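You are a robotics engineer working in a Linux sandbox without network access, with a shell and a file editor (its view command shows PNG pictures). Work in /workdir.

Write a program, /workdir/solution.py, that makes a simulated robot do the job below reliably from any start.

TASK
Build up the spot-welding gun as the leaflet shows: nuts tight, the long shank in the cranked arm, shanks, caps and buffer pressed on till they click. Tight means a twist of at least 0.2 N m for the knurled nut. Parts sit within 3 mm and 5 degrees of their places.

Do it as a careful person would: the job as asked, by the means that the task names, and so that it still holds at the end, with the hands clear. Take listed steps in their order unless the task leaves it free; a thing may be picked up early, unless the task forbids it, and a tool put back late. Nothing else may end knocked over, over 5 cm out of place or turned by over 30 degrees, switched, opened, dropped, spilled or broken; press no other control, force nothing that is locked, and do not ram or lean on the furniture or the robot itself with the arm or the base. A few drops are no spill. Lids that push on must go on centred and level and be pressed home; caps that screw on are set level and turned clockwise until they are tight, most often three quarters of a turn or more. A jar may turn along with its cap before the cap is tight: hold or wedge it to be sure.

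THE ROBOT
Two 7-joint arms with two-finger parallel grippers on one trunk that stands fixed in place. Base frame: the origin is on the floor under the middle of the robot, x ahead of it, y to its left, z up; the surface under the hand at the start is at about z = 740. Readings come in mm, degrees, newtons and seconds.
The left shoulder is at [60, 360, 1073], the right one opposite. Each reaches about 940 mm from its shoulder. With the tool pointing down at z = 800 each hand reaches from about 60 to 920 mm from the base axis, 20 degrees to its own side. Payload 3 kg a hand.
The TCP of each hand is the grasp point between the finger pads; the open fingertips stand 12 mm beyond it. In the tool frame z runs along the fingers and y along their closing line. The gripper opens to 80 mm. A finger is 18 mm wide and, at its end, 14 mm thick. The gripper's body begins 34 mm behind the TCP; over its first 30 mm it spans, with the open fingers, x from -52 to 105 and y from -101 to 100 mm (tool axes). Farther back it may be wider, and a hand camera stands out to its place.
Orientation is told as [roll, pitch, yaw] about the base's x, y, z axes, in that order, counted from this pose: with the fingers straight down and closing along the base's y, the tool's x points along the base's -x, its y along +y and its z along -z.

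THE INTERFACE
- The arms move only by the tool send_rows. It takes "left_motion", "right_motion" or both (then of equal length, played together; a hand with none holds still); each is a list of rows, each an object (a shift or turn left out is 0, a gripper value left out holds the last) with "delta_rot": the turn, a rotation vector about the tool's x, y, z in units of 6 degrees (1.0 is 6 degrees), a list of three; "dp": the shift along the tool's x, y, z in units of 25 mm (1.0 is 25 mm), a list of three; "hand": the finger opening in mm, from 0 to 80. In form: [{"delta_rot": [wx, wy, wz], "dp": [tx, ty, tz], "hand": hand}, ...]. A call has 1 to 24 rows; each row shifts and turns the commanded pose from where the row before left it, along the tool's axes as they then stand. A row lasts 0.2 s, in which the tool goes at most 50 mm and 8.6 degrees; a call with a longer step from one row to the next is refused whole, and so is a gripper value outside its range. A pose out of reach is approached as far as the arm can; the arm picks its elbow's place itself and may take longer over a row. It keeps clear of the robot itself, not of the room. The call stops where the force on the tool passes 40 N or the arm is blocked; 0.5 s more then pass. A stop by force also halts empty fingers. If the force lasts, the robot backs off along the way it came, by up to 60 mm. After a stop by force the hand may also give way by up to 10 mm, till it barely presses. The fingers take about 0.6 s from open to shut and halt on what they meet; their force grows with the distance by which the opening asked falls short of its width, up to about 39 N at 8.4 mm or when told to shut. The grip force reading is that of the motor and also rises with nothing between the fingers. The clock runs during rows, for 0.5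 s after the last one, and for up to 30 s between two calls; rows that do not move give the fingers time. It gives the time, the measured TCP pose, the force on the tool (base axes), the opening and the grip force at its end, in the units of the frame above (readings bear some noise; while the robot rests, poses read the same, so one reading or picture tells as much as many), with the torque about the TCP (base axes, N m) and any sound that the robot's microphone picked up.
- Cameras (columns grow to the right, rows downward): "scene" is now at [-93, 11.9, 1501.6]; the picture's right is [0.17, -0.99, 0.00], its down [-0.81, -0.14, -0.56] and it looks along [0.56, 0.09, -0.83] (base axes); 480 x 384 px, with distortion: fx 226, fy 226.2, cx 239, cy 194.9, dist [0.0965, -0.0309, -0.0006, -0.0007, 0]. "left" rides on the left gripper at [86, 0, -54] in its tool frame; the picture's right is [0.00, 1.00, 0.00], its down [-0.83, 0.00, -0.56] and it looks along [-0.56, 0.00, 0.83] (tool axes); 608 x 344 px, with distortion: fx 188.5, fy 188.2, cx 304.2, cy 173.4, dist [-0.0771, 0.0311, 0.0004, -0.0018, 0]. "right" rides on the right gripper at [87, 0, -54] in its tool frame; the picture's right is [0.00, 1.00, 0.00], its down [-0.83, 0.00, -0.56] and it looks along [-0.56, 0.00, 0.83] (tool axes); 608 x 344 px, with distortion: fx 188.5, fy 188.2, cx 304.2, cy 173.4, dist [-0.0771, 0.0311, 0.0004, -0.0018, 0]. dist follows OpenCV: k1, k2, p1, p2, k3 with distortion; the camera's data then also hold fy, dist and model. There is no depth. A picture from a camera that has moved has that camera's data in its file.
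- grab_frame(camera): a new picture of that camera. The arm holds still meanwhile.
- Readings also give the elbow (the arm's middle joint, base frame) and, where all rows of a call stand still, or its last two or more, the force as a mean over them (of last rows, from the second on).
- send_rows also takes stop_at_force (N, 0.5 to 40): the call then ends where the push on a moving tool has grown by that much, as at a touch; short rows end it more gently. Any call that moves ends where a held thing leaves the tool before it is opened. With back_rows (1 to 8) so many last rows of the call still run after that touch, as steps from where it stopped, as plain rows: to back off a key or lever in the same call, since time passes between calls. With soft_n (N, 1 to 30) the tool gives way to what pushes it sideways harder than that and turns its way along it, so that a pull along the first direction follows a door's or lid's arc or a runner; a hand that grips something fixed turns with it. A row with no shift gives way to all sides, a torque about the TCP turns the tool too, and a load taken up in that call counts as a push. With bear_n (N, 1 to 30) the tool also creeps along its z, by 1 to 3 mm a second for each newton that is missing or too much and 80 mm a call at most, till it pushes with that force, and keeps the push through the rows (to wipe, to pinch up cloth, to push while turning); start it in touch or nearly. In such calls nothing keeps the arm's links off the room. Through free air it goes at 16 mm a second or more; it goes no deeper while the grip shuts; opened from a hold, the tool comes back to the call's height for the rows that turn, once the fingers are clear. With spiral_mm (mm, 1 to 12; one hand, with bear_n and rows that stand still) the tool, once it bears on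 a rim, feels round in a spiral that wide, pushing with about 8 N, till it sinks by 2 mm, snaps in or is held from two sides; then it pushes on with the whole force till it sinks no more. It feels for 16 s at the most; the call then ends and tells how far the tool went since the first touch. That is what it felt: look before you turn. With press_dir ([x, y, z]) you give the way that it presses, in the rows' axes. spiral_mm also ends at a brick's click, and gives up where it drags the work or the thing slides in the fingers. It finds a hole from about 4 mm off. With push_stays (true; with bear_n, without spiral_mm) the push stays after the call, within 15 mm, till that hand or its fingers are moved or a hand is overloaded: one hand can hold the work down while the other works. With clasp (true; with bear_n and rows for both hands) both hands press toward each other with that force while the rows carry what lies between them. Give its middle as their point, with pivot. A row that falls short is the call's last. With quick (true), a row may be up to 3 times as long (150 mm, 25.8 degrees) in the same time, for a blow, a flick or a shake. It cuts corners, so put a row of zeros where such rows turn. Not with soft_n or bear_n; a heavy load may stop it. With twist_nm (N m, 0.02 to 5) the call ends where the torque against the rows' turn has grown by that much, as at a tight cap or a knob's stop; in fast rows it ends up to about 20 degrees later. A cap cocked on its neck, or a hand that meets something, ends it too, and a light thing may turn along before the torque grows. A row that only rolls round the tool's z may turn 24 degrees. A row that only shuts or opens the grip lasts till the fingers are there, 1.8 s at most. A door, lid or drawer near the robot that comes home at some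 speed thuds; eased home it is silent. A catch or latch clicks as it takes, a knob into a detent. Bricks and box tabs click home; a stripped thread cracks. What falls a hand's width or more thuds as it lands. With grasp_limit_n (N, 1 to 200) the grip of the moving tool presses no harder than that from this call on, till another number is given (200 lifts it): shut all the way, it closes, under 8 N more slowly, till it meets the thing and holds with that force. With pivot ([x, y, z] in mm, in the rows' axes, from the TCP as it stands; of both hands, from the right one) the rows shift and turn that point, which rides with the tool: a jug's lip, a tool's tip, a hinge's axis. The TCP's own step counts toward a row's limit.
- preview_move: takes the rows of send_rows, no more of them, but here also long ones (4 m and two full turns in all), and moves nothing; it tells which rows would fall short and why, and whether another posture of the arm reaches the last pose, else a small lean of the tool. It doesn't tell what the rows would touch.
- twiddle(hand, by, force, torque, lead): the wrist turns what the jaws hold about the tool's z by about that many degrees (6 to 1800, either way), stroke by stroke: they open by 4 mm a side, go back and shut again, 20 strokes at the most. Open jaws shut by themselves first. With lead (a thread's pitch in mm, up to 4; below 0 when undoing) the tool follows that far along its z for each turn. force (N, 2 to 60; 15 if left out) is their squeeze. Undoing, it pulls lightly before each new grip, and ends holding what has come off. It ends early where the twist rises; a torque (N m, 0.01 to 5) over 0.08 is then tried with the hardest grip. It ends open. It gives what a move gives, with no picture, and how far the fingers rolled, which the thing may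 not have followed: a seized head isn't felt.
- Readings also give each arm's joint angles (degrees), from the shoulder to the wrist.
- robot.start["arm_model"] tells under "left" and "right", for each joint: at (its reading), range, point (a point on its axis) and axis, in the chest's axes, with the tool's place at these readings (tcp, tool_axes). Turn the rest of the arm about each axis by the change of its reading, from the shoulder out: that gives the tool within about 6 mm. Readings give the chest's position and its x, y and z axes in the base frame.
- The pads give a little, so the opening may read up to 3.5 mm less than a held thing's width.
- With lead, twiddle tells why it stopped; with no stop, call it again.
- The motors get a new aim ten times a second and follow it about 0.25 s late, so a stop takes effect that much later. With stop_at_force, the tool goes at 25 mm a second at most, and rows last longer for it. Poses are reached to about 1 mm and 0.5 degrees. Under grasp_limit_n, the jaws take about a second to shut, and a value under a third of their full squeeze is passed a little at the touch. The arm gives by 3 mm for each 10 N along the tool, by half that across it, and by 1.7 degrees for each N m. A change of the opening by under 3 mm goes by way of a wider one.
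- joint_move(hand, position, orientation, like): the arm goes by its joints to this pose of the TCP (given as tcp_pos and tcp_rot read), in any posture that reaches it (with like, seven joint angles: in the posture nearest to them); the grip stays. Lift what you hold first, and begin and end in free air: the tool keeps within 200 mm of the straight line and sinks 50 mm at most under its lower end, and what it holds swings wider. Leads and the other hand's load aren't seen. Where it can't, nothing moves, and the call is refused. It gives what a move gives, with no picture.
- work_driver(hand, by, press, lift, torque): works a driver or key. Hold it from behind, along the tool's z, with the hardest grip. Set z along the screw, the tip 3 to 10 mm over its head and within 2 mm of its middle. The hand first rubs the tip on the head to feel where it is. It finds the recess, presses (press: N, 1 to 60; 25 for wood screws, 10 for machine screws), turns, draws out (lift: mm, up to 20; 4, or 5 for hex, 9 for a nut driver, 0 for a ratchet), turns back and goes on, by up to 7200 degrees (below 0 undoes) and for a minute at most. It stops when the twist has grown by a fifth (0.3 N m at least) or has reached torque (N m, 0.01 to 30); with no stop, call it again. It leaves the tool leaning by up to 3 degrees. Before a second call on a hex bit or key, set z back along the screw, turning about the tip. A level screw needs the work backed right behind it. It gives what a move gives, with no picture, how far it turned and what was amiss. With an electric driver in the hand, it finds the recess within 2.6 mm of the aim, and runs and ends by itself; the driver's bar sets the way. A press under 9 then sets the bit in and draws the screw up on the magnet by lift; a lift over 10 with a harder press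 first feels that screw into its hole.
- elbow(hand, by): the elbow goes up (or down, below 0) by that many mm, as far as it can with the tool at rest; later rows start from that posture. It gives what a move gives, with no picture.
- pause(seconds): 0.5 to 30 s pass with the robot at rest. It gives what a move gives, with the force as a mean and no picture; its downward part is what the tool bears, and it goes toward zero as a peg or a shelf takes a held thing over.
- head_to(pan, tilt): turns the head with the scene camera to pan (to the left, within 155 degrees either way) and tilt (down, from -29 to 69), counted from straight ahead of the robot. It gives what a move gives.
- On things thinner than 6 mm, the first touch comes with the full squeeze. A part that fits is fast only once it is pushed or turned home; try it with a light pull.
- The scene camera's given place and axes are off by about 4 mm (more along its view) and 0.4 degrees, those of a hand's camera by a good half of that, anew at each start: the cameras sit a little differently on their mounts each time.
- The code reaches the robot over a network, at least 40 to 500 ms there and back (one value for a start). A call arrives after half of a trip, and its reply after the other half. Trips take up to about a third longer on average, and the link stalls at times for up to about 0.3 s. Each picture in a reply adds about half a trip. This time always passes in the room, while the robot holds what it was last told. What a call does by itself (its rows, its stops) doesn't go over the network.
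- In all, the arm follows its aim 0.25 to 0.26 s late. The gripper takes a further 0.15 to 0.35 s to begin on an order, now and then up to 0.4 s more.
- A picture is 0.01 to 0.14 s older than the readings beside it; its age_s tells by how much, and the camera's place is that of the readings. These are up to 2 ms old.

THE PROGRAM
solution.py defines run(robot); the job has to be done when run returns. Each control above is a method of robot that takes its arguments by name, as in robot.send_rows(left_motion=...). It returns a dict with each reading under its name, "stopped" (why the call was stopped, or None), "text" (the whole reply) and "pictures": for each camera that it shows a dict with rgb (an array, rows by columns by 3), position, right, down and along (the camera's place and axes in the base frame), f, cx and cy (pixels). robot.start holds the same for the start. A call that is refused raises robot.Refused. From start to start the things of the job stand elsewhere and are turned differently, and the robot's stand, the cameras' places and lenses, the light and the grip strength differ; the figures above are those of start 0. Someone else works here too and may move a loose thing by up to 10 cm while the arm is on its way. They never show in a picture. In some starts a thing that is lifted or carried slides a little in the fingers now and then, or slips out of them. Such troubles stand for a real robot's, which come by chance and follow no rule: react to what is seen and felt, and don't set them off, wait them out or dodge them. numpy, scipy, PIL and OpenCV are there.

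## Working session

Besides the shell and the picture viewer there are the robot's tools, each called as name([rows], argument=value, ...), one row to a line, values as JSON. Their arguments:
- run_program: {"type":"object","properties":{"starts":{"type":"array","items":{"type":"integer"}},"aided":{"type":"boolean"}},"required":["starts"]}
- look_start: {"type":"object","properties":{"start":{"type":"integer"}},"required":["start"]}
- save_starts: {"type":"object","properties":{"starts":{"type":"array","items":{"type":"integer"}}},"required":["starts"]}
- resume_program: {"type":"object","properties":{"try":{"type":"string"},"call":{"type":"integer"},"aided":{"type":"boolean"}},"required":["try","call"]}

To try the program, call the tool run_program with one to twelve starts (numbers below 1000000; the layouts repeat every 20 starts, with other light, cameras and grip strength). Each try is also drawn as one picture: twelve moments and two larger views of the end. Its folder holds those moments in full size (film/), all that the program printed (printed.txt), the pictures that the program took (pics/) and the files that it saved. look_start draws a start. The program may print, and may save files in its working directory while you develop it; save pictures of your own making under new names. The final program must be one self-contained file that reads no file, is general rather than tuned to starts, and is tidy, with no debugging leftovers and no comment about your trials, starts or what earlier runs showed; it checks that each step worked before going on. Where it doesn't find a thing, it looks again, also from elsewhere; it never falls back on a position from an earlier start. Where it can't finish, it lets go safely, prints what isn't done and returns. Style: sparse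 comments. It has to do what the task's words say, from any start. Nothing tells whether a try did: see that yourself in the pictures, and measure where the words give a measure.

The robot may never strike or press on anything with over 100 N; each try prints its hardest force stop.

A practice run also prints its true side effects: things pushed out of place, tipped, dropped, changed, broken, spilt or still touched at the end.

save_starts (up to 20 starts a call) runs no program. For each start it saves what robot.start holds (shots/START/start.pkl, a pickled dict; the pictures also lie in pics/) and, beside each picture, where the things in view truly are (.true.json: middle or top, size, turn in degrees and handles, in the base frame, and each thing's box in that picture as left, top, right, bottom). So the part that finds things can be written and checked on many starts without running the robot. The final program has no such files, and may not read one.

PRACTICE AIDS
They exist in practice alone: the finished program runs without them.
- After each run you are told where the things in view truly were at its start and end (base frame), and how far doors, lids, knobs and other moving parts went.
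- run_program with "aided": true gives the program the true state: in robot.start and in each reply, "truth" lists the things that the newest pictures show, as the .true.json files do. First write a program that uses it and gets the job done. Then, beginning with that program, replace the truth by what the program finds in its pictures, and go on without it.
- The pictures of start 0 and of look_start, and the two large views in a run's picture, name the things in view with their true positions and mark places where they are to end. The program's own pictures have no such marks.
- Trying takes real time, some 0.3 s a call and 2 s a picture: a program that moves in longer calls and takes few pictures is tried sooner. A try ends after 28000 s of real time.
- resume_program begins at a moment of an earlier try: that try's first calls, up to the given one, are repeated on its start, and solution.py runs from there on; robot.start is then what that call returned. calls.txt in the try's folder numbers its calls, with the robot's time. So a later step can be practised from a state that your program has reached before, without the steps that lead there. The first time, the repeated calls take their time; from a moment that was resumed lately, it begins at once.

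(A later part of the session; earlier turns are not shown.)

```bash
cd /workdir && cat src/e_plan.py src/f_move.py
```

```text
# ---------------------------------------------------------------- the bench and the ways to take hold of things

def at(x, y, z, yaw=0):
    return shift(x, y, z) @ turn(Z, yaw)


def across(angle):
    return turn(Z, angle)[:3, 0]


# Where a part is pinched: the point, the closing line (None on a round part), the width there,
# how far the fingertips may go past the point, and a cost for the less handy ones.
HOLDS = {
    'straight arm': [((x, 0, 10), Y, 16, 7, abs(x + 63) / 6) for x in (-63, -53, -73, -85)],
    'clamp plate': [((x, 0, 5), Y, 24, 4, abs(x) / 12) for x in (0, -12, 12, -22, 22)] + [((0, 0, 5), X, 66, 4, 2)],
    'nut': [((0, 0, 10), None, 25.2, 6, 0), ((0, 0, 11.5), None, 25.2, 3, 2)],
    'buffer': [((0, 0, 11), None, 18, 7, 0), ((0, 0, 13), None, 18, 4, 1.5), ((0, 0, 5), None, 18, 4, 3)],
    'washer': [((0, 0, 2.4), None, 34, 2, 0)],
    'sleeve': [((0, 0, 21), None, 19.6, 8, 0), ((0, 0, 25), None, 19.6, 4, 1.5)],
    'cranked arm': [((*s * across(151)[:2], 10), across(61), 37.4 - s / 8, 7, abs(s - 63) / 6) for s in (63, 56, 48)],
    'large bush': [((0, 0, 22), None, 30, 4, 0), ((0, 0, 5), None, 17.4, 4, 2)],
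    'small bush': [((0, 0, 12), None, 20, 4, 0), ((0, 0, 2), None, 11.4, 3, 3)],
    'pin': [((0, 0, 33), None, 18, 4, 0)],
    'side plate': [((x, 0, 5), Y, 32, 4, abs(x) / 12) for x in (0, -12, 12, -24, 24)],
    'shunt': [((-87, 10.3, 7), across(46), 14, 5.5, 0), ((-76, 3.7, 7), across(70), 14, 5.5, 0.5),
              ((-94, 20.7, 7), across(22), 14, 5.5, 0.5)],
    'short shank': [((0, 0, 27), None, 16, 4, 0)],
    'long shank': [((0, 0, 33), None, 16, 4, 0)],
    'cap': [((0, 0, 11), None, 16, 4, 0)],
}
ROUND = {name for name, holds in HOLDS.items() if holds[0][1] is None}
TWO_WAY = {'clamp plate', 'side plate'}
# These tip in the fingers unless the hand stands square over them.
HEAVY = {'straight arm', 'cranked arm', 'shunt'}
# The tilts at which a part can lie, the handiest first.
RESTS = {'nut': (0, 90, 180), 'buffer': (0, 90, 180), 'sleeve': (0, 90), 'large bush': (0, 73, 180), 'small bush': (0, 67, 180),
         'pin': (0, 79, 180), 'short shank': (90,), 'long shank': (90,), 'cap': (90, 0, 180), 'clamp plate': (0, 90)}
# How far over its seat a part may be let go.
DROPS = {'washer': (0, 8, 14), 'sleeve': (0, 6), 'large bush': (3,), 'small bush': (3,)}
PITCHES = (0, 10, -10, 18, -18, 25, -25, 32, -31, 39, -36, 45, 52)


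class Part:
    def __init__(self, name, pose):
        self.name, self.shape, self.pose = name, SHAPES[name], pose
        self.step = None
        self.just_found = self.strayed = False

    @property
    def centre(self):
        return apply(self.pose, self.shape.centre)

    @property
    def floor(self):
        return apply(self.pose, self.shape.points)[:, 2].min()

    @property
    def lying(self):
        return self.name in ROUND and abs(self.pose[2, 2]) < 0.8

    def overlaps(self, other):
        return any(b.shape.distance(apply(inv(b.pose) @ a.pose, [s.centre for s in a.shape.solids])).min() < 2
                   for a, b in ((self, other), (other, self)))


@functools.cache
def part_bulk(name):
    return Bulk([(s, np.eye(4)) for s in SHAPES[name].solids])


class Bench:
    def __init__(self, gun, tray, leaflet):
        self.gun, self.tray, self.leaflet = gun, tray, leaflet
        self.outline, self.parts, self.step = None, [], None

    def things(self, without=None):
        fixed = [(GUN, self.gun), (TRAY, self.tray), (LEAFLET, self.leaflet)]
        return fixed + [(p.shape, p.pose) for p in self.parts if p is not without]

    def loose(self, name=None):
        return [p for p in self.parts if p.step is None and name in (None, p.name)]

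    def fitted(self, name):
        return next(p for p in self.parts if p.step and p.name == name)

    def seat(self, step):
        T = (self.gun if step.host == 'gun' else self.fitted(step.host).pose) @ step.seat
        if step.name == 'shunt':
            terminal = apply(self.gun, (*STUDS['terminal'][:2], 55))
            T = at(*terminal, heading(apply(T, (*FAR_LUG, 0)) - terminal) - heading(FAR_LUG))
        return T

    def move_host(self, host, pose):
        host.pose = pose
        for part in self.parts:
            if part.step and part.step.host == host.name:
                part.pose = self.seat(part.step)

    def obstacles(self, near, reach, without=None, above=0):
        """The solids within reach of a point that stand higher than a level."""
        placed = [(s, T) for shape, T in self.things(without) for s in shape.solids
                  if norm(apply(T, s.centre) - near) < reach + s.radius and apply(T, s.points)[:, 2].max() > above]
        return Bulk(placed or [(LEAFLET.solids[0], self.leaflet)])

    def margin(self, part, T):
        """How far inside the bench's edges the part would be."""
        return -self.outline.distance(apply(T, part.shape.points)).max()

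    @contextlib.contextmanager
    def supposing(self, part, pose):
        before, part.pose = part.pose, pose
        yield
        part.pose = before


def spun_to(pose, direction):
    """The pose of a round part, turned about its own axis till its y lies toward the direction."""
    return pose @ turn(Z, heading(direction @ pose[:3, :3]) - 90)


def on_bench(shape, T, level=BENCH_LEVEL):
    return shift(0, 0, level - apply(T, shape.points)[:, 2].min()) @ T


def crowding(clearance, least=1.0):
    return np.inf if clearance < least else 4 * (max(0, 9 - clearance) / 8) ** 2


def effort(arm, T):
    strain = arm.strain(T)
    return np.inf if strain > 1 else 3 * strain ** 2


def cheapest(options, count=None):
    return sorted((o for o in options if o[0] < np.inf), key=lambda o: o[0])[:count]


class Grip:
    """One way to take a part: the tool's pose, the opening on the way in, and the part's pose in the tool."""

    def __init__(self, arm, part, pose, tool, width, cost):
        self.arm, self.part, self.tool, self.width, self.cost = arm, part, tool, width, cost
        self.held = inv(tool) @ (spun_to(pose, tool[:3, 1]) if part.name in ROUND else pose)
        self.key = arm.name, (self.held * (20, 20, 20, 0.5)).round().astype(int).tobytes()
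        self.opening = self.quality = None


def grip_poses(part, pose, point, closing):
    """The tool's poses with its fingers on either side of the point, and the cost of their lean."""
    if closing is None:
        level = spun_to(pose, np.cross(Z, pose[:3, 2] + 1e-3 * X))
        spins = [half + s for half in (0, 180) for s in (0, 6, -6, 11, -11, 17, -17)] if part.lying else range(0, 360, 15)
        lines = [level[:3, :3] @ across(90 + spin) for spin in spins]
    else:
        lines = [side * pose[:3, :3] @ closing for side in (1, -1)]
    for line, pitch in itertools.product(lines, PITCHES):
        roll = np.degrees(np.arcsin(np.clip(line[2], -1, 1)))
        if abs(roll) < 35:
            tool = tool_pose(point, heading(line) - 90, pitch, roll)
            skew = angle_between(tool[:3, 2], -pose[:3, 2]) * (part.name in HEAVY)
            yield tool, (pitch / 28) ** 2 + 0.3 * (pitch < 0) + abs(roll) / 8 + min(skew / 3, 4)


def grips(arms, part):
    poses, floor = [part.pose], part.floor
    if part.name == 'sleeve' and part.lying:
        poses.append(turned_about(part.pose, part.centre, Z, 180))
    for pose, (point, closing, width, past, cost) in itertools.product(poses, HOLDS[part.name]):
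        for tool, lean in grip_poses(part, pose, apply(pose, point), closing):
            corner = 9 * abs(tool[2, 0]) + (width / 2 + 18) * abs(tool[2, 1])
            depth = min(past, (tool[2, 3] - floor - 0.7 - corner) / -tool[2, 2])
            if depth > (2 if part.lying else -1):
                tool = tool @ shift(0, 0, depth - 12)
                for arm in arms:
                    total = cost + lean + (past - depth) / 4 + effort(arm, tool) + arm.awkwardness(tool)
                    if total < np.inf:
                        yield Grip(arm, part, pose, tool, width, total)


def room_cost(around, floor, tool, width, slack):
    """The cost of the hand's nearness to other things there and on the way down, and the widest safe opening."""
    best = np.inf, width + slack[-1]
    if hand_bulk(None).lowest(tool) > floor + 3:
        for extra in slack:
            hand, clearance = hand_bulk(round(width + extra)), 25
            for height in (0, 12, 26, 45):
                if clearance >= 1:
                    clearance = min(clearance, around.clearance(hand, shift(0, 0, height) @ tool))
            cost = crowding(clearance) + (slack[0] - extra) / 6
            best = min(best, (cost, width + extra))
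            if cost < 0.5:
                break
    return best


def grip_room(around, grip):
    part = grip.part
    if hand_bulk(round(grip.width + 2) if part.name in ROUND else None).clearance(part_bulk(part.name), grip.held) < 0.3:
        return np.inf
    cost, grip.opening = room_cost(around, part.floor, grip.tool, grip.width, (14, 9, 5))
    return cost


def free_grips(bench, arms, part):
    """The grips that have room, with their costs, roughly the best first."""
    around = bench.obstacles(part.centre, 260, part, part.floor + 1)
    for grip in sorted(grips(arms, part), key=lambda g: g.cost):
        cost = grip.cost + grip_room(around, grip)
        if cost < np.inf:
            yield cost, grip


def best_way_in(grip, held, target, around):
    """The cost of bringing the held part to its place, the part's pose there, and how far over it to let go."""
    name, options, best = grip.part.name, [], (np.inf, None, 0)
    for spin in range(0, 360, 15) if name in ROUND else (0, 180) if name in TWO_WAY else (0,):
        tool = target @ turn(Z, spin) @ inv(held)
        lean = angle_between(tool[:3, 2], -Z)
        if lean < 70 and abs(tool[2, 1]) < 0.55:
            options.append((effort(grip.arm, tool) + (lean / 40) ** 2 + 6 * abs(tool[2, 1]) + grip.arm.awkwardness(tool), tool))
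    for (cost, tool), drop in itertools.product(cheapest(options), DROPS.get(name, (0,))):
        if cost + drop / 8 < best[0]:
            cost += drop / 8 + room_cost(around, BENCH_LEVEL, shift(0, 0, drop + 2) @ tool, grip.width, (7,))[0] / 2
            if cost < best[0]:
                best = cost, tool @ held, drop
    return best


def plan_direct(bench, arms, part, target, bound=np.inf):
    """The cost of the best grip that both lifts the part and brings it to the target, and that grip."""
    here = bench.obstacles(part.centre, 260, part, part.floor + 1)
    there = bench.obstacles(target[:3, 3], 330, part)
    ways, best = {}, (bound, None)
    for grip in sorted(grips(arms, part), key=lambda g: g.cost):
        if grip.cost >= best[0]:
            break
        if grip.key not in ways:
            ways[grip.key] = best_way_in(grip, grip.held, target, there)[0]
        if grip.cost + ways[grip.key] < best[0]:
            best = min(best, (grip.cost + ways[grip.key] + grip_room(here, grip), grip), key=lambda o: o[0])
    return best if best[1] else (np.inf, None)


LEANS = np.array([tool_pose((0, 0, 0), 0, pitch, roll) for pitch in range(-60, 61, 2) for roll in range(-24, 25, 6)])


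def set_downs(name, width, held):
    """How the held part can be set on the bench: the cost, its pose when let go, and the pose it comes to rest in."""
    shape, poses, options = SHAPES[name], LEANS @ held, []
    up = poses[:, 2, :3]
    rests = [(0, 0), (0, 180)] if name in TWO_WAY | {'washer', 'sleeve'} else [(0, RESTS.get(name, (0,))[0])]
    for rank, rest in rests + [(1, rest) for rest in RESTS.get(name, ())[1:2]]:
        leeway = 2 if (name, rest) == ('pin', 0) else 18 if name in ROUND - {'washer'} and not rest % 180 else 32
        side = unit(up * (1, 1, 0) if name in ROUND else up * Y)
        wanted = np.sin(np.radians(rest)) * side + np.cos(np.radians(rest)) * Z
        off = np.degrees(np.arccos(np.clip((up * wanted).sum(1), -1, 1)))
        costs = 9 * rank + (off / 12) ** 2 + 2 * (1 + LEANS[:, 2, 2]) + 3 * abs(LEANS[:, 2, 1])
        for k in sorted(np.flatnonzero(off <= leeway), key=costs.__getitem__):
            if options and costs[k] > options[0][0]:
                break
            T = on_bench(shape, shift(-apply(poses[k], shape.centre)) @ poses[k])
            body = hand_bulk(None).lowest(T @ inv(held)) - BENCH_LEVEL
            if body > 3.5 and hand_bulk(round(width + 8)).lowest(T @ inv(held)) > BENCH_LEVEL + 0.3:
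                fallen = turned_about(T, apply(T, shape.centre), unit(np.cross(T[:3, :3] @ wanted[k], Z)), off[k])
                options = cheapest(options + [(costs[k] + crowding(body) / 2, T, on_bench(shape, fallen))], 1)
    return options


def free_spots(bench, arms, part, near):
    P = level_grid(200, 900, -600, 800, BENCH_LEVEL + 4, 25).reshape(-1, 3)
    room = np.min([shape.distance(apply(inv(T), P)) for shape, T in bench.things(part)] + [-bench.outline.distance(P)], 0)
    need = min(part.shape.radius, 50) + 22
    options = [(sum(min(effort(arm, tool_pose(p)), 4) for arm in arms) + norm(p - near) / 250 + 4 * need / r, p)
               for p, r in zip(P, room) if r > need]
    spots = []
    for _, p in cheapest(options):
        if all(norm(p - q) > 45 for q in spots):
            spots.append(p)
    return [p * (1, 1, 0) for p in spots]


def best_set_down(bench, arms, grip, held, target, onward):
    """A free spot for the held part: the cost, its pose when let go and at rest. onward() rates the pose at rest."""
    part, options = grip.part, []
    around = bench.obstacles(target[:3, 3], 2000, part)
    for cost, T, rest in set_downs(part.name, grip.width, held):
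        for rank, spot in enumerate(free_spots(bench, arms, part, target[:3, 3])):
            placings = [at(*spot, yaw) for yaw in range(0, 360, 30)]
            placings = cheapest((effort(grip.arm, S @ T @ inv(held)) + grip.arm.awkwardness(S @ T @ inv(held)), S) for S in placings)
            roomy = [(c, S) for c, S in placings if bench.margin(part, S @ T) > 18 and around.clearance(part_bulk(part.name), S @ T) > 15
                     and around.clearance(hand_bulk(round(grip.width + 14)), S @ T @ inv(held)) > 8]
            for c, S in roomy[:1] if part.name in ROUND and rest[2, 2] > 0.9 else roomy[::3]:
                with bench.supposing(part, S @ rest):
                    options.append((cost + c + rank / 10 + onward(), S @ T, S @ rest))
            if len(cheapest(options)) >= 4 or len(options) > 24:
                break
    return min(options + [(np.inf, None, None)], key=lambda o: o[0])


def anywhere(bench, arms, grip):
    """A pose for the held part on a free spot, with the hand upright."""
    tools = [tool_pose(spot, yaw) for spot in free_spots(bench, arms, grip.part, grip.arm.pose[:3, 3])[:5] for yaw in range(0, 360, 30)]
    around = bench.obstacles(tools[0][:3, 3], 2000, grip.part)
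    poses = [on_bench(grip.part.shape, tool @ grip.held) for tool in tools]
    return min(poses, key=lambda T: effort(grip.arm, T @ inv(grip.held)) + max(0, 12 - bench.margin(grip.part, T))
               + max(0, 12 - around.clearance(part_bulk(grip.part.name), T))
               + max(0, 8 - around.clearance(hand_bulk(round(grip.width + 14)), T @ inv(grip.held))))


def grip_cost(bench, arms, part):
    return min([cost for cost, _ in itertools.islice(free_grips(bench, arms, part), 6)] + [np.inf])


def onward_cost(bench, arms, part, target):
    """What it takes to go on from where the part lies; one on its side may have to be stood up first."""
    cost = plan_direct(bench, arms, part, target, 20)[0]
    return min(cost, 14 + grip_cost(bench, arms, part)) if part.lying else cost


def plan_relay(bench, arms, part, target):
    """The cost of the best grip for setting the part down the right way up and in easier reach, and that grip."""
    seen, options = {}, []
    for cost, grip in free_grips(bench, arms, part):
        if grip.key not in seen:
            seen[grip.key] = set_downs(part.name, grip.width, grip.held)
        options += [(cost + way[0], cost, grip) for way in seen[grip.key]]
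    for _, cost, grip in cheapest(options, 3):
        cost += best_set_down(bench, arms, grip, grip.held, target, lambda: onward_cost(bench, arms, part, target))[0]
        if cost < np.inf:
            return cost, grip
    return np.inf, None


def plan_drag(bench, arms, part, target):
    """For a part that lies too tight for the fingers: the cost, arm, tool pose and shift to slide it out by a fingertip."""
    around = bench.obstacles(part.centre, 420, part, part.floor + 1)
    point = apply(part.pose, HOLDS[part.name][0][0]) if part.name not in ROUND else part.centre
    top = 200 - min(s.entry(apply(inv(part.pose), point + (6, 0, 200)), -part.pose[2:3, :3])[0] for s in part.shape.solids) + point[2]
    presses = []
    for arm, yaw, pitch in itertools.product(arms, range(0, 360, 15), (0, 12, -12, 22, -22, 32)):
        tool = tool_pose((*point[:2], top + 9 * abs(np.sin(np.radians(pitch)))), yaw, pitch) @ shift(0, 0, -12)
        cost = effort(arm, tool) + arm.awkwardness(tool) + (pitch / 20) ** 2
        if cost < np.inf:
            presses.append((cost + room_cost(around, part.floor, tool, 0, (2,))[0], arm, tool))
    ways = heading(part.pose[:3, 2]) + np.array([0, 180]) if part.lying else range(0, 360, 30)
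    start, options = min(around.clearance(part_bulk(part.name), part.pose), 8), []
    for way in ways:
        usable = cheapest(presses, 25)
        for length in range(15, 211, 15):
            move = shift(length * across(way))
            usable = [(c, arm, tool) for c, arm, tool in usable
                      if arm.strain(move @ tool) < 1 and around.clearance(hand_bulk(2), move @ tool) > 1]
            room = around.clearance(part_bulk(part.name), move @ part.pose)
            if not usable or room < start - 1.5 or bench.margin(part, move @ part.pose) < 15:
                break
            if length % 30 == 0:
                with bench.supposing(part, move @ part.pose):
                    cost = grip_cost(bench, arms, part)
                options.append((usable[0][0] + cost + length / 60 + crowding(room / 2, -5), *usable[0][1:], move))
                if cost < 1.5:
                    break
    return min(options + [(np.inf,)], key=lambda o: o[0])


def at_height(T, z):
    return shift(0, 0, z - T[2, 3]) @ T


def route(bench, arm, goal, gap):
    """A way up, and a way round and down to the goal, that keep the hand and its load clear of everything."""
    start, load = arm.aim, arm.load
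    around = bench.obstacles(goal[:3, 3], 2000, load and load.part)
    moving = [(s, np.eye(4)) for s in finger_solids(gap) + HAND_BODY]
    moving = Bulk(moving + ([(s, load.held) for s in load.part.shape.solids] if load else []))
    best = -np.inf, None
    for height, inward in sorted(itertools.product((70, 100, 135, 170, 230, 320, 400), (0, 60, 120, -60)),
                                 key=lambda o: o[0] + 1.5 * abs(o[1])):
        A, B = (at_height(T, max(T[2, 3], BENCH_LEVEL + height)) for T in (start, goal))
        swing = eased(arm.arc(A, B, inward), 42)
        room = min(min(around.clearance(moving, T), moving.lowest(T) - BENCH_LEVEL - 15) for T in [A] + swing)
        room -= 100 * max(0, max(map(arm.strain, swing)) - max(0.9, arm.strain(start), arm.strain(goal)))
        if room > best[0]:
            rise = straight(start, A, 30) if A[2, 3] > start[2, 3] + 1 else []
            sink = straight(B, goal, 30) if B[2, 3] > goal[2, 3] + 1 else []
            best = room, rise, swing + sink
        if room > 18:
            break
    return best[1:]


def vantage(bench, arm, point, distance, swing=0):
    """The cost and pose for a look at a point, from the shoulder's side or swung round from there."""
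    wish = heading(point - arm.shoulder) + swing
    options = []
    for turned, pitch, farther in itertools.product(range(-180, 180, 30), (0, 15, 30), (0, 50)):
        T = tool_pose(point, wish + turned, pitch) @ shift(-CAMERA - (distance + farther) * SIGHT)
        options.append((2 * effort(arm, T) + abs(turned) / 60 + pitch / 20 + farther / 40, T))
    around = bench.obstacles(point, 500)
    for cost, T in sorted(options, key=lambda o: o[0]):
        if cost < np.inf and around.clearance(hand_bulk(80), T) > 20:
            eye = apply(T, CAMERA)
            if not GUN.blocks(apply(inv(bench.gun), eye), apply(inv(bench.gun), [point + 12 * Z]))[0] or point[2] > BENCH_LEVEL + 30:
                return cost, T
    return np.inf, None
```

```bash
cd /workdir && cat src/g_find.py src/h_parts.py src/k_steps.py
```

```text
# ---------------------------------------------------------------- finding things

HUES = {'red': (0, 13), 'copper': (37, 13), 'brass': (76, 13), 'green': (137, 22)}


def ramp(v, low, high):
    return np.clip((v - low) / (high - low), 0, 1)


def bench_colour(views):
    P = level_grid(300, 850, -450, 700, BENCH_LEVEL, 10).reshape(-1, 3)
    colours = np.vstack([v.sample(v.project(P[v.sees(P)])) for v in views if v.sees(P).any()])
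    blueness = np.log(colours[:, 2] + 4) - np.log(colours[:, 0] + 4)
    return np.median(colours[blueness > np.percentile(blueness, 60)], 0)


def paint_maps(view, paints):
    """How well each pixel matches each paint, with the bench's blue as the white balance."""
    r, g, b = np.log((view.img + 4) / (view.balance + 4).astype(np.float32)).transpose(2, 0, 1)
    light, u, v = (r + g + b) / 3, r - g - 0.14, g - b - 0.135
    strength, hue = ramp(np.hypot(u, v), 0.12, 0.26), np.degrees(np.arctan2(v, u))
    blue = ramp(-(u + v) * 0.707, 0.05, 0.13) * (1 - ramp(np.abs(u - v), 0.12, 0.25))
    neutral = (1 - blue) * (1 - strength)
    maps = {'bench': blue, 'steel': neutral, 'grey': neutral, 'black': neutral * ramp(-light, -0.1, 0.15),
            'white': neutral * ramp(light, 0.3, 0.6), 'silver': neutral * ramp(light, -0.1, 0.3)}
    if 'grey' in paints and view.expected is not None:
        shaded = ramp(cv2.dilate(light, np.ones((31, 31))) - light, 0.2, 0.45)
        maps['grey'] = neutral * np.where(view.expected == PAINTS.index('bench'), 1, shaded)
    for paint in set(paints) & set(HUES):
        maps[paint] = strength * np.exp(-0.5 * (wrap(hue - HUES[paint][0]) / HUES[paint][1]) ** 4)
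    return np.dstack([maps[paint] for paint in paints]).astype(np.float32)


def probe_search(views, probes, poses):
    """The pose at which groups of points (paint, weight, points) fall best on their paints."""
    total = np.zeros(len(poses))
    for view in views:
        maps = paint_maps(view, [paint for paint, _, _ in probes])
        placed = inv(view.T) @ poses
        for k, (_, weight, P) in enumerate(probes):
            uv = view.pixels((P @ placed[:, :3, :3].transpose(0, 2, 1) + placed[:, None, :3, 3]).astype(np.float32))
            total += weight * np.where(view.holds(uv), view.sample(uv, maps[..., k].copy()), 0.3).mean(1)
    return poses[total.argmax()]


def pose_grid(centre, reach, step, turns):
    offsets = level_grid(-reach[0], reach[0], -reach[1], reach[1], 0, step).reshape(-1, 3)
    poses = np.repeat([centre @ turn(Z, a) for a in turns], len(offsets), 0)
    poses[:, :3, 3] += np.tile(offsets, (len(turns), 1))
    return poses


def rim(x0, x1, y0, y1, z=0, spacing=25):
    return outline_mark([(x0, y0, z), (x1, y0, z), (x1, y1, z), (x0, y1, z)], spacing)[0]


def leaflet_points(u, t):
    return np.array([(a, 162 * b, 263 * b) for a in u for b in t])


GUN_PROBES = [('steel', 1, rim(-138, 160, -114, 79, 9)), ('bench', 1, rim(-156, 180, -133, 98)),
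              ('copper', 0.4, np.array([(x, -100, 35) for x in range(-30, 75, 12)] + [(x, -54, 55) for x in (32, 55, 75)]))]
TRAY_PROBES = [('white', 1, rim(-88, 88, -87, 87, 8)), ('white', -1, rim(-104, 104, -103, 103, 4)),
               ('copper', 0.3, np.array([(x, y, 16) for x in CRADLES for y in (-65, -57)]))]
LEAFLET_PROBES = [('white', 1, np.vstack([leaflet_points(range(-200, 201, 25), [0.02]),
                                          leaflet_points((-205, 205), np.arange(0.05, 1, 0.1))])),
                  ('white', -1, np.vstack([leaflet_points(range(-200, 201, 25), [-0.04]),
                                           leaflet_points((-224, 224), np.arange(0.05, 1, 0.1))]))]


def coarse_pose(views, probes, guess, reach, turns):
    T = probe_search(views, probes, pose_grid(guess, reach, 12, range(-turns, turns + 1, 6)))
    return probe_search(views, probes, pose_grid(T, (12, 12), 3, np.arange(-6, 6.1, 1.5)))


def find_fixtures(views):
    gun = coarse_pose(views, GUN_PROBES, at(620, 100, BENCH_LEVEL, -90), (300, 300), 24)
    tray = coarse_pose(views, TRAY_PROBES, gun @ shift(330, 0, 0), (200, 180), 30)
    leaflet = coarse_pose(views, LEAFLET_PROBES, gun @ shift(-40, 160, 0), (90, 200), 24)
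    return gun, tray, leaflet


def calibrate(views, gun, tray, reaches=(8, 6, 4, 3, 2)):
    """Fits the camera's seat on the hand together with the poses of gun and tray."""
    def poses(x):
        return twist(x[:6]), gun @ at(*x[6:10]), tray @ at(x[10], x[11], x[8], x[12])

    def scene(x):
        mount, gun, tray = poses(x)
        return [(v, v.given @ mount, shape, T) for v in views for shape, T in ((GUN, gun), (TRAY, tray))]

    mount, gun, tray = poses(align(scene, (2, 2, 3, 0.2, 0.2, 0.2, 9, 9, 0.3, 3, 9, 9, 3), reaches))
    for view in views:
        view.T = view.given @ mount
    return mount, gun, tray


def closer_pose(views, probes, T):
    return probe_search(views, probes, pose_grid(T, (28, 28), 4, range(-6, 7, 2)))


def best_of_neighbours(views, shape, T):
    """Guards against a fit that has caught on edges which run beside the right ones."""
    poses = [fit(views, shape, T @ shift(x, y, 0), (3, 3, 0, 0, 0, 1), (3, 2, 1.5)) for x in (-5, 0, 5) for y in (-5, 0, 5)]
    return max(poses, key=lambda T: edge_score(views, shape, T)[0])


# The paints in front of which each paint does not show.
HIDDEN_BY = {'copper': ['copper'], 'brass': ['brass'], 'red': ['red'], 'green': ['green'], 'black': ['black', 'grey'],
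             'grey': ['grey', 'black', 'silver', 'steel'], 'silver': ['grey', 'silver', 'steel', 'white']}
BORES = {'sleeve': 6, 'washer': 6, 'large bush': 6, 'small bush': 4.2, 'nut': 4.2}
CELL = 4


def paints_of(shape):
    return sorted({s.paint for s in shape.solids} & set(HIDDEN_BY))


def evidence(view, paints):
    """For each paint and pixel: whether it shows, and whether it could be told from the known things there."""
    telling = [~np.isin(view.expected, [PAINTS.index(p) for p in HIDDEN_BY[paint] + [None]]) for paint in paints]
    telling = np.dstack([cv2.erode(t.astype(np.float32), np.ones((5, 5))) for t in telling])
    return paint_maps(view, paints), telling


def bench_outline(views):
    """The bench top, as a solid over all the ground that the pictures show in its colour."""
    P = level_grid(100, 1200, -800, 1000, BENCH_LEVEL, 8)
    votes = np.zeros(P.shape[:2], np.float32)
    for view in views:
        ok = view.sees(P.reshape(-1, 3)).reshape(votes.shape) & (norm(P - view.eye) < 600)
        votes[ok] += view.sample(view.project(P[ok]), paint_maps(view, ['bench'])[..., 0]) - 0.5
    solid = cv2.morphologyEx((votes > 0.2).astype(np.uint8), cv2.MORPH_OPEN, np.ones((4, 4)))
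    _, labels, stats, _ = cv2.connectedComponentsWithStats(solid)
    return Solid(prism(P[np.isin(labels, np.flatnonzero(stats[1:, 4] > 400) + 1)][:, :2], 0, 2000), edges=False)


class Volume:
    """Cells of the space over the bench, each with the pictures' agreement that a paint is there."""

    def __init__(self, views, paints, outline, centre, reach, height):
        low = np.maximum(centre - reach, outline.points.min(0))
        high = np.minimum(centre + reach, outline.points.max(0))
        ground = level_grid(low[0], high[0], low[1], high[1], BENCH_LEVEL + CELL / 2, CELL)
        self.size = (*ground.shape[:2], height // CELL)
        self.P = (ground[:, :, None] + CELL * np.outer(range(self.size[2]), Z)).reshape(-1, 3).astype(np.float32)
        over_bench = np.repeat(outline.distance(ground) < 0, self.size[2])
        doubt, weight = np.zeros((2, len(paints), len(self.P)), np.float32)
        for view in views:
            index = np.flatnonzero(over_bench & (norm(self.P - view.eye.astype(np.float32)) < 400))
            uv, distance = view.project(self.P[index]), norm(self.P[index] - view.eye)
            ok = view.holds(uv) & (distance < view.sample(uv, view.depth) + 2)
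            index, uv, nearness = index[ok], uv[ok], (200 / distance[ok]) ** 2
            shows, telling = evidence(view, paints)
            for k in range(len(paints)):
                w = view.sample(uv, telling[..., k].copy()) * nearness
                doubt[k, index] += w * (1 - view.sample(uv, shows[..., k].copy()))
                weight[k, index] += w
        self.cells = dict(zip(paints, np.exp(-3 * doubt / (weight + 1e-3)) * weight / (weight + 0.1)))

    def remove(self, part):
        ground = self.P[::self.size[2]] * (1, 1, 0)
        distance = np.min([part.shape.distance(apply(inv(part.pose), ground + z * Z)) for z in (part.floor + 4, part.centre[2])], 0)
        for cells in self.cells.values():
            cells[np.repeat(distance < 7, self.size[2])] = 0

    def matches(self, name, rotation):
        """The scores and places at which the part, so turned, fills cells of its paints and has none around it."""
        groups = template(name, rotation)
        paint, inside, _ = groups[0]
        anchor = inside[norm(inside - inside.mean(0)).argmin()]
        strides = np.array([self.size[1] * self.size[2], self.size[2], 1])
        index = np.flatnonzero(self.cells[paint] > 0.4)
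        level = index % self.size[2] - anchor[2]
        ok = (level >= 0) & (level + max(g[1][:, 2].max() for g in groups) < self.size[2])
        index, score = index[ok], -0.01 * level[ok]
        for paint, inside, around in groups:
            for probes, weight in ((inside, 1), (around, -1)):
                score += weight / len(groups) * self.cells[paint].take(index[:, None] + (probes - anchor) @ strides, mode='clip').mean(1)
        return score, self.P[index] - CELL * (anchor + Z / 2)


def standing(name, rotation):
    """The part's pose, so turned, with its middle over the origin and its lowest point at zero."""
    shape, T = SHAPES[name], turn(Z, rotation[1]) @ turn(X, rotation[0])
    return shift(*-apply(T, shape.centre)[:2], -apply(T, shape.points)[:, 2].min()) @ T


@functools.cache
def template(name, rotation):
    shape, T = SHAPES[name], standing(name, rotation)
    corners = apply(T, shape.points) / CELL
    low, high = np.floor(corners.min(0) - (2, 2, 0)).astype(int), np.ceil(corners.max(0) + (3, 3, 0)).astype(int)
    cells = np.indices(high - low).reshape(3, -1).T + low
    P = apply(inv(T), (cells + Z / 2) * CELL)
    distances = np.array([s.distance(P) for s in shape.solids])
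    groups = []
    for paint in paints_of(shape):
        own = distances[[s.paint == paint for s in shape.solids]].min(0)
        inside = cells[(own < 0.5) & (norm(P[:, :2]) >= BORES.get(name, 0))]
        around = cells[(own < 8) & (distances.min(0) > 3.5) & (cells[:, 2] >= inside[:, 2].min()) & (cells[:, 2] <= inside[:, 2].max())]
        groups.append((paint, *(np.random.default_rng(0).permutation(c)[:70] for c in (inside, around))))
    return groups


def rotations(name):
    if name not in ROUND:
        return [(0, yaw) for yaw in range(0, 180 if name in TWO_WAY else 360, 5)]
    return [(tilt, yaw) for tilt in RESTS.get(name, (0,)) for yaw in (range(0, 360, 20) if tilt % 180 else (0,))]


def candidates(volume, name, count):
    """The likeliest poses of a part: for each of a few places, the best of each way to lie there."""
    found = []
    for rotation in rotations(name):
        score, places = volume.matches(name, rotation)
        for _ in range(count):
            if len(score) and score.max() > 0.15:
                k = score.argmax()
                found.append((score[k], rotation, places[k]))
                score[norm((places - places[k])[:, :2]) < 18] = 0
    found.sort(key=lambda f: -f[0])
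    for _ in range(count):
        here = [f for f in found if norm((f[2] - found[0][2])[:2]) < 18]
        found = found and [f for f in found if norm((f[2] - found[0][2])[:2]) >= 18]
        taken = []
        for score, (tilt, yaw), place in here:
            alike = [y for t, y in taken if t == tilt]
            if score > here[0][0] - 0.3 and len(alike) < 2 and all(abs(wrap(y - yaw)) > 70 for y in alike):
                taken.append((tilt, yaw))
                yield shift(place) @ standing(name, (tilt, yaw))


def rested(shape, T, things):
    """The pose brought onto each surface under the part that is near enough to bear it."""
    floor, under = apply(T, shape.points)[:, 2].min(), apply(T, shape.centre)
    levels = set()
    for other, pose in things:
        for solid in other.solids:
            top = apply(pose, solid.points)[:, 2].max()
            if abs(top - floor) < 10 and solid.distance(apply(inv(pose), [(*under[:2], top - 0.5)]))[0] < 0:
                levels.add(round(top, 1))
    levels = levels or [BENCH_LEVEL if floor < BENCH_LEVEL + 10 else floor]
    return [shift(0, 0, level - floor) @ T for level in levels]


def nearest_views(views, point, count):
    seeing = [v for v in views if v.sees((point + 10 * unit(v.eye - point))[None], border=8)[0]]
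    return sorted(seeing, key=lambda v: norm(v.eye - point))[:count]


def paint_score(views, shape, T):
    """The share of the part's outline with its paint on the inside, less that with the paint outside too."""
    paints, total, count = paints_of(shape), 6.0, 12.0
    for view in views:
        uv = [view.project(apply(T, s.points)) for s in shape.solids]
        low = np.clip(np.vstack(uv).min(0).astype(int) - 8, 0, view.size)
        high = np.clip(np.vstack(uv).max(0).astype(int) + 9, 0, view.size)
        if (high - low).min() < 8:
            continue
        window = view.window(low, high)
        shows, telling = evidence(window, paints)
        in_sight = window.depth > norm(apply(T, shape.centre) - view.eye) - shape.radius / 3
        masks = np.zeros((len(uv), *in_sight.shape), np.uint8)
        for mask, points in zip(masks, uv):
            cv2.fillConvexPoly(mask, cv2.convexHull(((points - low) * 8).astype(np.int32)), 1, shift=3)
        whole = cv2.dilate(masks.max(0), np.ones((3, 3)))
        for k, paint in enumerate(paints):
            own = masks[[s.paint == paint for s in shape.solids]].max(0)
            inside = cv2.erode(own, np.ones((3, 3))) * telling[..., k] * in_sight
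            outside = cv2.dilate(own, np.ones((11, 11))) * (1 - whole) * telling[..., k] * in_sight
            total += (inside * shows[..., k]).sum()
            count += inside.sum() + (outside * shows[..., k]).sum()
    return total / count


def match(views, shape, T):
    return np.sqrt(edge_score(views, shape, T)[0]) * paint_score(views, shape, T)


def refined(views, name, T, doubt):
    """The pose that fits the pictures best near T, and how well it fits."""
    shape = SHAPES[name]
    upright = name in ROUND and abs(T[2, 2]) > 0.95
    spread = (doubt, doubt, 0.3, 0, 0, 0 if upright else doubt * 90 / shape.radius)
    T = fit(views, shape, T, spread, (5, 3, 2, 1.5) if doubt > 2 else (2.5, 1.5, 1.5))
    return T, match(views, shape, T)


def height_seen(views, shape, seat, top):
    """How well the pictures show the part on the axis of its seat, at most so far up, and its pose there."""
    options = []
    for height in np.arange(0, top + 4, 4):
        pose = fit(views, shape, seat @ shift(0, 0, height), (0.3, 0.3, 2, 0, 0, 0), (3, 2, 1.5), about=seat)
        options.append((match(views, shape, pose) + 0.05 * (height == 0), pose))
    return max(options, key=lambda o: o[0])


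def sightings(volume, views, bench, name, count):
    found, things, step = [], bench.things(), bench.step
    if step and step.name == name:
        near = nearest_views(views, apply(bench.seat(step), SHAPES[name].centre), 4)
        quality, pose = height_seen(near, SHAPES[name], bench.seat(step), step.gates[0])
        found.append((quality + 0.05, Part(name, pose)))
    for T in [T for guess in candidates(volume, name, count) for T in rested(SHAPES[name], guess, things)]:
        near = nearest_views(views, apply(T, SHAPES[name].centre), 4)
        if near:
            part = Part(name, T)
            part.pose, quality = refined(near, name, T, 3)
            found.append((quality + 0.05 * (T[2, 2] > 0.99), part))
    return found


def identify(bench, views, names, centre, reach, height=48, sure=0):
    """Looks for the named parts among what the bench's known things do not explain; the surest go first."""
    for view in views:
        view.expect(bench.things())
    paints = sorted({paint for name in names for paint in paints_of(SHAPES[name])})
    volume = Volume(views, paints, bench.outline, centre, reach, height)
    names, parts = list(names), []
    for least, large in ((0.5, True), (0.7, False), (0.6, False), (0.52, False), (0.42, True), (0.45, False)):
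        found = [f for name in set(names) if (name not in ROUND) == large and least >= sure
                 for f in sightings(volume, views, bench, name, 1 if large else names.count(name) + 2)]
        for quality, part in sorted(found, key=lambda f: -f[0]):
            if quality > least and part.name in names and not any(part.overlaps(other) for other in parts):
                part.pose = refined(nearest_views(views, part.centre, 7), part.name, part.pose, 3)[0]
                parts.append(part)
                names.remove(part.name)
                volume.remove(part)
    return parts


# ---------------------------------------------------------------- the leaflet's steps

# The part, what it sits on, its pose there, the heights over that seat at which it has to find a hole or a stud,
# and how it is made fast.
Step = collections.namedtuple('Step', 'name host seat gates fixing', defaults=[None])
FIXED_SOCKET = shift(-168.2, -3.3, 10) @ turn(X, -90)
MOVING_SOCKET = shift(-174.2, 39.3, 10) @ turn(X, 90)
STEPS = [
    Step('straight arm', 'gun', at(-6, -100, 35), (46, 31)),
    Step('clamp plate', 'gun', at(-6, -100, 55), (26, 11)),
    Step('nut', 'gun', at(-6, -100, 65), (16,), 'screw'),
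    Step('buffer', 'gun', at(*PEG, 34.5), (13,), 'click'),
    Step('washer', 'gun', at(0, 0, 30), (56, 41)),
    Step('sleeve', 'gun', at(64, 0, 30), (56, 41)),
    Step('cranked arm', 'gun', at(0, 0, 35), (51, 36)),
    Step('large bush', 'gun', at(0, 0, 35), (51, 36, 20)),
    Step('small bush', 'cranked arm', at(*LINK, 10), (10,)),
    Step('pin', 'cranked arm', at(*LINK, -4), (28, 13.3)),
    Step('side plate', 'gun', at(32, 0, 60), (26, 11)),
    Step('nut', 'gun', at(0, 0, 70), (16,), 'screw'),
    Step('nut', 'gun', at(64, 0, 70), (16,), 'screw'),
    Step('shunt', 'cranked arm', at(38, -54, 20), (20,)),
    Step('nut', 'gun', at(38, -54, 59.2), (16,), 'screw'),
    Step('nut', 'cranked arm', at(*CRANK_STUD, 24.2), (16,), 'screw'),
    Step('short shank', 'straight arm', FIXED_SOCKET, (15.3,), 'click'),
    Step('long shank', 'cranked arm', MOVING_SOCKET, (15.3,), 'click'),
    Step('cap', 'straight arm', FIXED_SOCKET @ shift(0, 0, 29.9), (7.5,), 'click'),
    Step('cap', 'cranked arm', MOVING_SOCKET @ shift(0, 0, 43.9), (7.5,), 'click'),
]
KIT = [step.name for step in STEPS]


def choose(bench, arms, parts, target):
    """What to do next to bring one of the parts to the target: ('fit' or 'relay', grip), ('drag', part, ...) or None."""
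    best = np.inf, None
    for part in sorted(parts, key=lambda p: -p.pose[2, 2] * 500 + norm(p.centre - target[:3, 3])):
        cost, grip = plan_direct(bench, arms, part, target, best[0] - 0.5)
        if grip:
            best = cost, ('fit', grip)
    for part in parts:
        if best[0] > 9:
            cost, grip = plan_relay(bench, arms, part, target)
            best = min(best, (cost + 4, ('relay', grip)), key=lambda o: o[0])
        if best[0] > 9 and (part.lying or part.name not in ROUND) and grip_cost(bench, arms, part) > 6:
            cost, *drag = plan_drag(bench, arms, part, target)
            best = min(best, (cost + 6 + 9 * part.lying, ('drag', part, *drag)), key=lambda o: o[0])
    return best
```

```bash
cd /workdir && cat src/m_job.py src/n_hands.py
```

```text
# ---------------------------------------------------------------- getting about and keeping track

# Points of the gun frame to look at: x, y, z, the camera's distance and its swing round the point.
CALIBRATION_LOOKS = {
    'left': [(-20, -40, 35, 250, 0), (-20, -60, 35, 165, 60), (20, -20, 35, 190, -65), (-60, 0, 35, 175, 170)],
    'right': [(120, -40, 35, 250, 0), (60, -70, 35, 170, -55), (180, 0, 35, 200, 70), (300, 0, 35, 170, -170)],
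}
SURVEY_LOOKS = {
    'left': [(-230, 90, 0, 230, 0), (-450, 80, 0, 240, 0), (-470, -150, 0, 240, 0), (-250, -150, 0, 230, 0), (-40, -210, 0, 230, 0)],
    'right': [(240, 150, 0, 220, 0), (450, 130, 0, 230, 0), (480, -80, 0, 230, 0), (330, -60, 0, 190, 0), (430, -270, 0, 230, 0),
              (260, -230, 0, 220, 0), (100, -190, 0, 220, 0)],
}


class Unfinished(Exception):
    pass


class Station:
    """The two arms, and what they have seen of the bench."""

    def __init__(self, robot):
        self.robot, self.sounds = robot, []
        self.arms = [Arm(robot, name, self.sounds) for name in ('left', 'right')]
        self.bench = None

    def park(self, arm):
        goal = tool_pose((310, 540 * arm.side, 1040), -10 * arm.side)
        if not arm.parked:
            arm.parked = self.go(arm, goal) if self.bench else arm.send(eased(arm.arc(arm.aim, goal), 42))

    def travel(self, arm, goal, gap=None):
        """Takes the arm to the goal, with the other out of the way. Without a gap the fingers stay as they are."""
        self.park(self.arms[arm is self.arms[0]])
        arm.parked = False
        return self.go(arm, goal, gap)

    def go(self, arm, goal, gap=None):
        for failed in (False, True):
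            rise, onward = route(self.bench, arm, goal, max(arm.gap, gap or 0))
            if not arm.send(rise):
                break
            if failed or abs(arm.joints[2]) > 70 or abs(arm.joints[4]) > 100:
                self.unwind(arm)
                onward = sum(route(self.bench, arm, goal, max(arm.gap, gap or 0)), [])
            if not arm.lost_load and arm.send(onward, gap):
                return apart(arm.aim, goal) < 3 or arm.line(goal)
            if arm.lost_load:
                return False
        arm.mishaps.append(goal)
        return False

    def unwind(self, arm):
        """Takes the arm high up and, by its joints, into its usual posture."""
        arm.line(at_height(arm.aim, 1120))
        if arm.pose[2, 3] > 1060 and not arm.lost_load:
            with contextlib.suppress(self.robot.Refused):
                arm.call('joint_move', position=[340, 540 * arm.side, 1120], orientation=[0, 0, -10 * arm.side],
                         like=[-33 * arm.side, -35, 0, 145, 0, 70, -43 * arm.side])

    def look_at(self, arm, point, distance, swing=0):
        pose = vantage(self.bench, arm, point, distance, swing)[1]
        return [arm.look()] if pose is not None and self.travel(arm, pose, 80) else []

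    def tour(self, arm, looks, extra_swing=0):
        return [view for *point, distance, swing in looks
                for view in self.look_at(arm, apply(self.bench.gun, point), distance, swing + extra_swing)]

    def look_round(self, point, distance, swings):
        def cost(arm):
            return vantage(self.bench, arm, point, distance)[0] + arm.parked / 2 + norm(point - arm.shoulder) / 300

        for arm in sorted(self.arms, key=cost):
            views = [view for swing in swings for view in self.look_at(arm, point, distance, swing)]
            if views:
                break
        return views

    def survey(self):
        for arm in self.arms:
            self.park(arm)
        scene = View(self.robot.grab_frame(camera='scene')['pictures']['scene'])
        scene.balance = bench_colour([scene])
        self.bench = Bench(*find_fixtures([scene]))
        bench, views = self.bench, []
        for arm in self.arms[::-1]:
            own = self.tour(arm, CALIBRATION_LOOKS[arm.name] + SURVEY_LOOKS[arm.name])
            arm.balance = bench_colour(own)
            for view in own:
                view.balance = arm.balance
            if not views:
                bench.gun, bench.tray = closer_pose(own, GUN_PROBES, bench.gun), closer_pose(own, TRAY_PROBES, bench.tray)
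            _, gun, tray = calibrate(own, bench.gun, bench.tray)
            arm.mount, gun, tray = calibrate(own, best_of_neighbours(own[:4], GUN, gun), tray, (4, 3, 2, 1.5, 1.5))
            if views:
                arm.rebase(bench.gun[:3, 3] - gun[:3, 3], own)
            else:
                bench.gun, bench.tray = gun, tray
            views += own
        bench.leaflet = fit(views, LEAFLET, closer_pose(views, LEAFLET_PROBES, bench.leaflet), (9, 9, 0, 0, 0, 3), (8, 5, 3, 2),
                            [(GUN, bench.gun)])
        bench.outline = bench_outline(views)
        bench.parts = identify(bench, views, KIT, bench.gun[:3, 3], 800)

    def missing(self):
        return list((collections.Counter(KIT) - collections.Counter(p.name for p in self.bench.parts)).elements())

    def review(self, views, centre, reach, sure):
        """Forgets the loose parts that are no longer where they were, and looks for all that are missing."""
        bench = self.bench
        loose, bench.parts = bench.loose(), [p for p in bench.parts if p.step]
        for view in views:
            view.expect(bench.things())
        for part in loose:
            near = [v for v in nearest_views(views, part.centre, 3) if norm(v.eye - part.centre) < 280]
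            if len(near) < 2 or refined(near, part.name, part.pose, 3)[1] > 0.3:
                bench.parts.append(part)
        if self.missing():
            for part in identify(bench, views, self.missing(), centre, reach, 112, sure):
                part.just_found = part.strayed = True
                bench.parts.append(part)

    def search(self, name, point):
        """Looks for a missing part round the point, then ever wider."""
        count = self.missing().count(name)
        views = self.look_round(point, 170, (0, 75, -75))
        self.review(views, point, 130, 0.5)
        if self.missing().count(name) == count:
            for angle in range(0, 360, 72):
                views += self.look_round(point + 110 * across(angle), 190, (angle / 2 - 72,))
            self.review(views, point, 240, 0.5)
        for swing in (0, 70):
            if self.missing().count(name) == count:
                for arm in self.arms:
                    views += self.tour(arm, SURVEY_LOOKS[arm.name] + CALIBRATION_LOOKS[arm.name][1:], swing)
                self.review(views, self.bench.gun[:3, 3], 800, 0)

    def find_again(self, part):
        self.bench.parts.remove(part)
        self.search(part.name, np.r_[part.centre[:2], min(part.centre[2], BENCH_LEVEL + 35)])

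    def glance(self, arm, without=None):
        return arm.look().expect(self.bench.things(without))

    def register(self, view, name):
        """Measures how the fitted part of that name, which may turn a little on its studs, lies now."""
        if name != 'gun':
            host = self.bench.fitted(name)
            view.expect(self.bench.things(host))
            self.bench.move_host(host, fit([view], host.shape, host.pose, (0.5, 0.5, 0, 0, 0, 2), (7, 5, 3, 2, 1.5), about=host.pose))


# ---------------------------------------------------------------- taking, sliding and setting down

HOVER = 45


def gone_by(part, pose):
    return norm(apply(pose, part.shape.points) - apply(part.pose, part.shape.points)).max()


def approach(station, arm, part, tool, gap):
    """Goes over a loose part and looks at it. Gives the tool's pose as corrected by the look, or None."""
    if not station.travel(arm, shift(0, 0, HOVER) @ tool, gap):
        arm.mishaps.append(tool)
        return None
    pose, quality = refined([station.glance(arm, part)], part.name, part.pose, 3)
    trusted, part.just_found = part.just_found, False
    if quality > 0.4 and gone_by(part, pose) < 6:
        pose = between(part.pose, pose, 0.35 if gone_by(part, pose) < 2.2 else 1)
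        tool, part.pose = pose @ inv(part.pose) @ tool, pose
    elif not trusted:
        return station.find_again(part)
    return tool


def come_down(arm, tool, height=18):
    """Lowers the hand to the pose, true to the readings over the last stretch, and tells whether nothing was in the way."""
    over = shift(0, 0, height) @ tool
    if arm.feel(over[:3, 3] - arm.aim[:3, 3], 6, 5) > 3:
        return False
    arm.settle(over, 0.7)
    return arm.feel(tool[:3, 3] - arm.pose[:3, 3], 5) < 3


def take(station, grip):
    arm, part = grip.arm, grip.part
    tool = approach(station, arm, part, grip.tool, grip.opening)
    if tool is None:
        return False
    if come_down(arm, tool):
        arm.grip(0)
        if -4.5 < arm.gap - grip.width < 3.5:
            view = station.glance(arm, part)
            off = inv(view.tool) @ tool
            pose = view.tool @ shift(off[0, 3], 0, off[2, 3]) @ turn(Y, rotvec(off)[1]) @ grip.held
            spread = (0.3, 1, 1.5, 0, 0, 0) if part.name in ROUND else (1.5, 1.5, 0.3, 0, 0, 3)
            seen = fit([view], part.shape, pose, spread, (4, 2.5, 1.5, 1.5), about=pose @ shift(part.shape.centre))
            grip.quality = match([view], part.shape, seen)
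            part.pose = seen if grip.quality > 0.25 else pose
            grip.held, arm.load = inv(view.tool) @ part.pose, grip
            return True
        arm.grip(grip.opening)
    arm.mishaps.append(tool)
    arm.nudge(HOVER * Z)
    station.find_again(part)
    return False


def let_go(arm, room=7):
    grip, arm.load = arm.load, None
    grip.part.pose = arm.pose @ grip.held
    arm.grip(grip.width + room)
    arm.nudge(35 * Z)


def still_held(station, arm):
    """If the part has slipped out of the fingers, looks for it below."""
    if not arm.lost_load:
        return True
    part, arm.load = arm.load.part, None
    part.pose = arm.pose @ shift(-part.shape.centre)
    station.find_again(part)
    return False


def check_hold(station, view, grip):
    """Measures how the part sits in the fingers now, and tells whether that is sure."""
    part = grip.part
    view.expect(station.bench.things(part))
    part.pose = view.tool @ grip.held
    pinch = at(*apply(view.tool, (0, 0, 7)), heading(view.tool[:3, 1]) - 90)
    wobble = 0 if part.name in ROUND else 5 if part.name == 'shunt' else 1.5

    def tried(slide, tip):
        return shift(0, 0, -slide) @ pinch @ turn(Y, tip) @ inv(pinch) @ part.pose

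    def fitted(slide, tip):
        pose = fit([view], part.shape, tried(slide, tip), (0.5, 0.5, 2.5, wobble, 4, wobble), (5, 3, 2, 1.5), about=pinch)
        return match([view], part.shape, pose) - slide / 300 - min(abs(tip), 20) / 400, pose

    quality, pose = fitted(0, 0)
    if quality < 0.8 * grip.quality:
        guesses = sorted(itertools.product((0, 3, 6, 10), range(-56, 57, 4)), key=lambda g: -paint_score([view], part.shape, tried(*g)))
        quality, pose = max([(quality, pose)] + [fitted(*g) for g in guesses[:8] + [(3, 0), (6, 0)]], key=lambda o: o[0])
    if quality < 0.45 * grip.quality:
        return False
    if part.name not in ROUND or gone_by(part, pose) > 1.5:
        part.pose, grip.held = pose, inv(view.tool) @ pose
    return True


def set_down(station, arm, target):
    """Puts the held part on a free spot, the right way up if it can, and looks how it came to lie."""
    grip, bench = arm.load, station.bench
    part = grip.part
    cost, pose, rest = best_set_down(bench, station.arms, grip, grip.held, target,
                                     lambda: min(onward_cost(bench, station.arms, part, target), 40))
    if pose is None:
        pose = rest = anywhere(bench, station.arms, grip)
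    arrived = station.travel(arm, shift(0, 0, 22) @ pose @ inv(grip.held))
    if still_held(station, arm):
        arm.feel(-25 * Z if arrived else (BENCH_LEVEL - arm.pose[2, 3]) * Z, 3, 2)
        let_go(arm, 12)
        station.find_again(part)


def drag(station, part, arm, tool, move):
    tool = approach(station, arm, part, tool, 2)
    if tool is not None:
        if come_down(arm, shift(0, 0, 8) @ tool, 10) and abs(arm.feel(-14 * Z, 4) - 6) < 4.5:
            arm.nudge(move[:3, 3], step=8, bear_n=6, press_dir=(-arm.aim[2, :3]).tolist())
            part.pose = move @ part.pose
        else:
            arm.mishaps.append(tool)
        arm.nudge(HOVER * Z)
        station.find_again(part)
```

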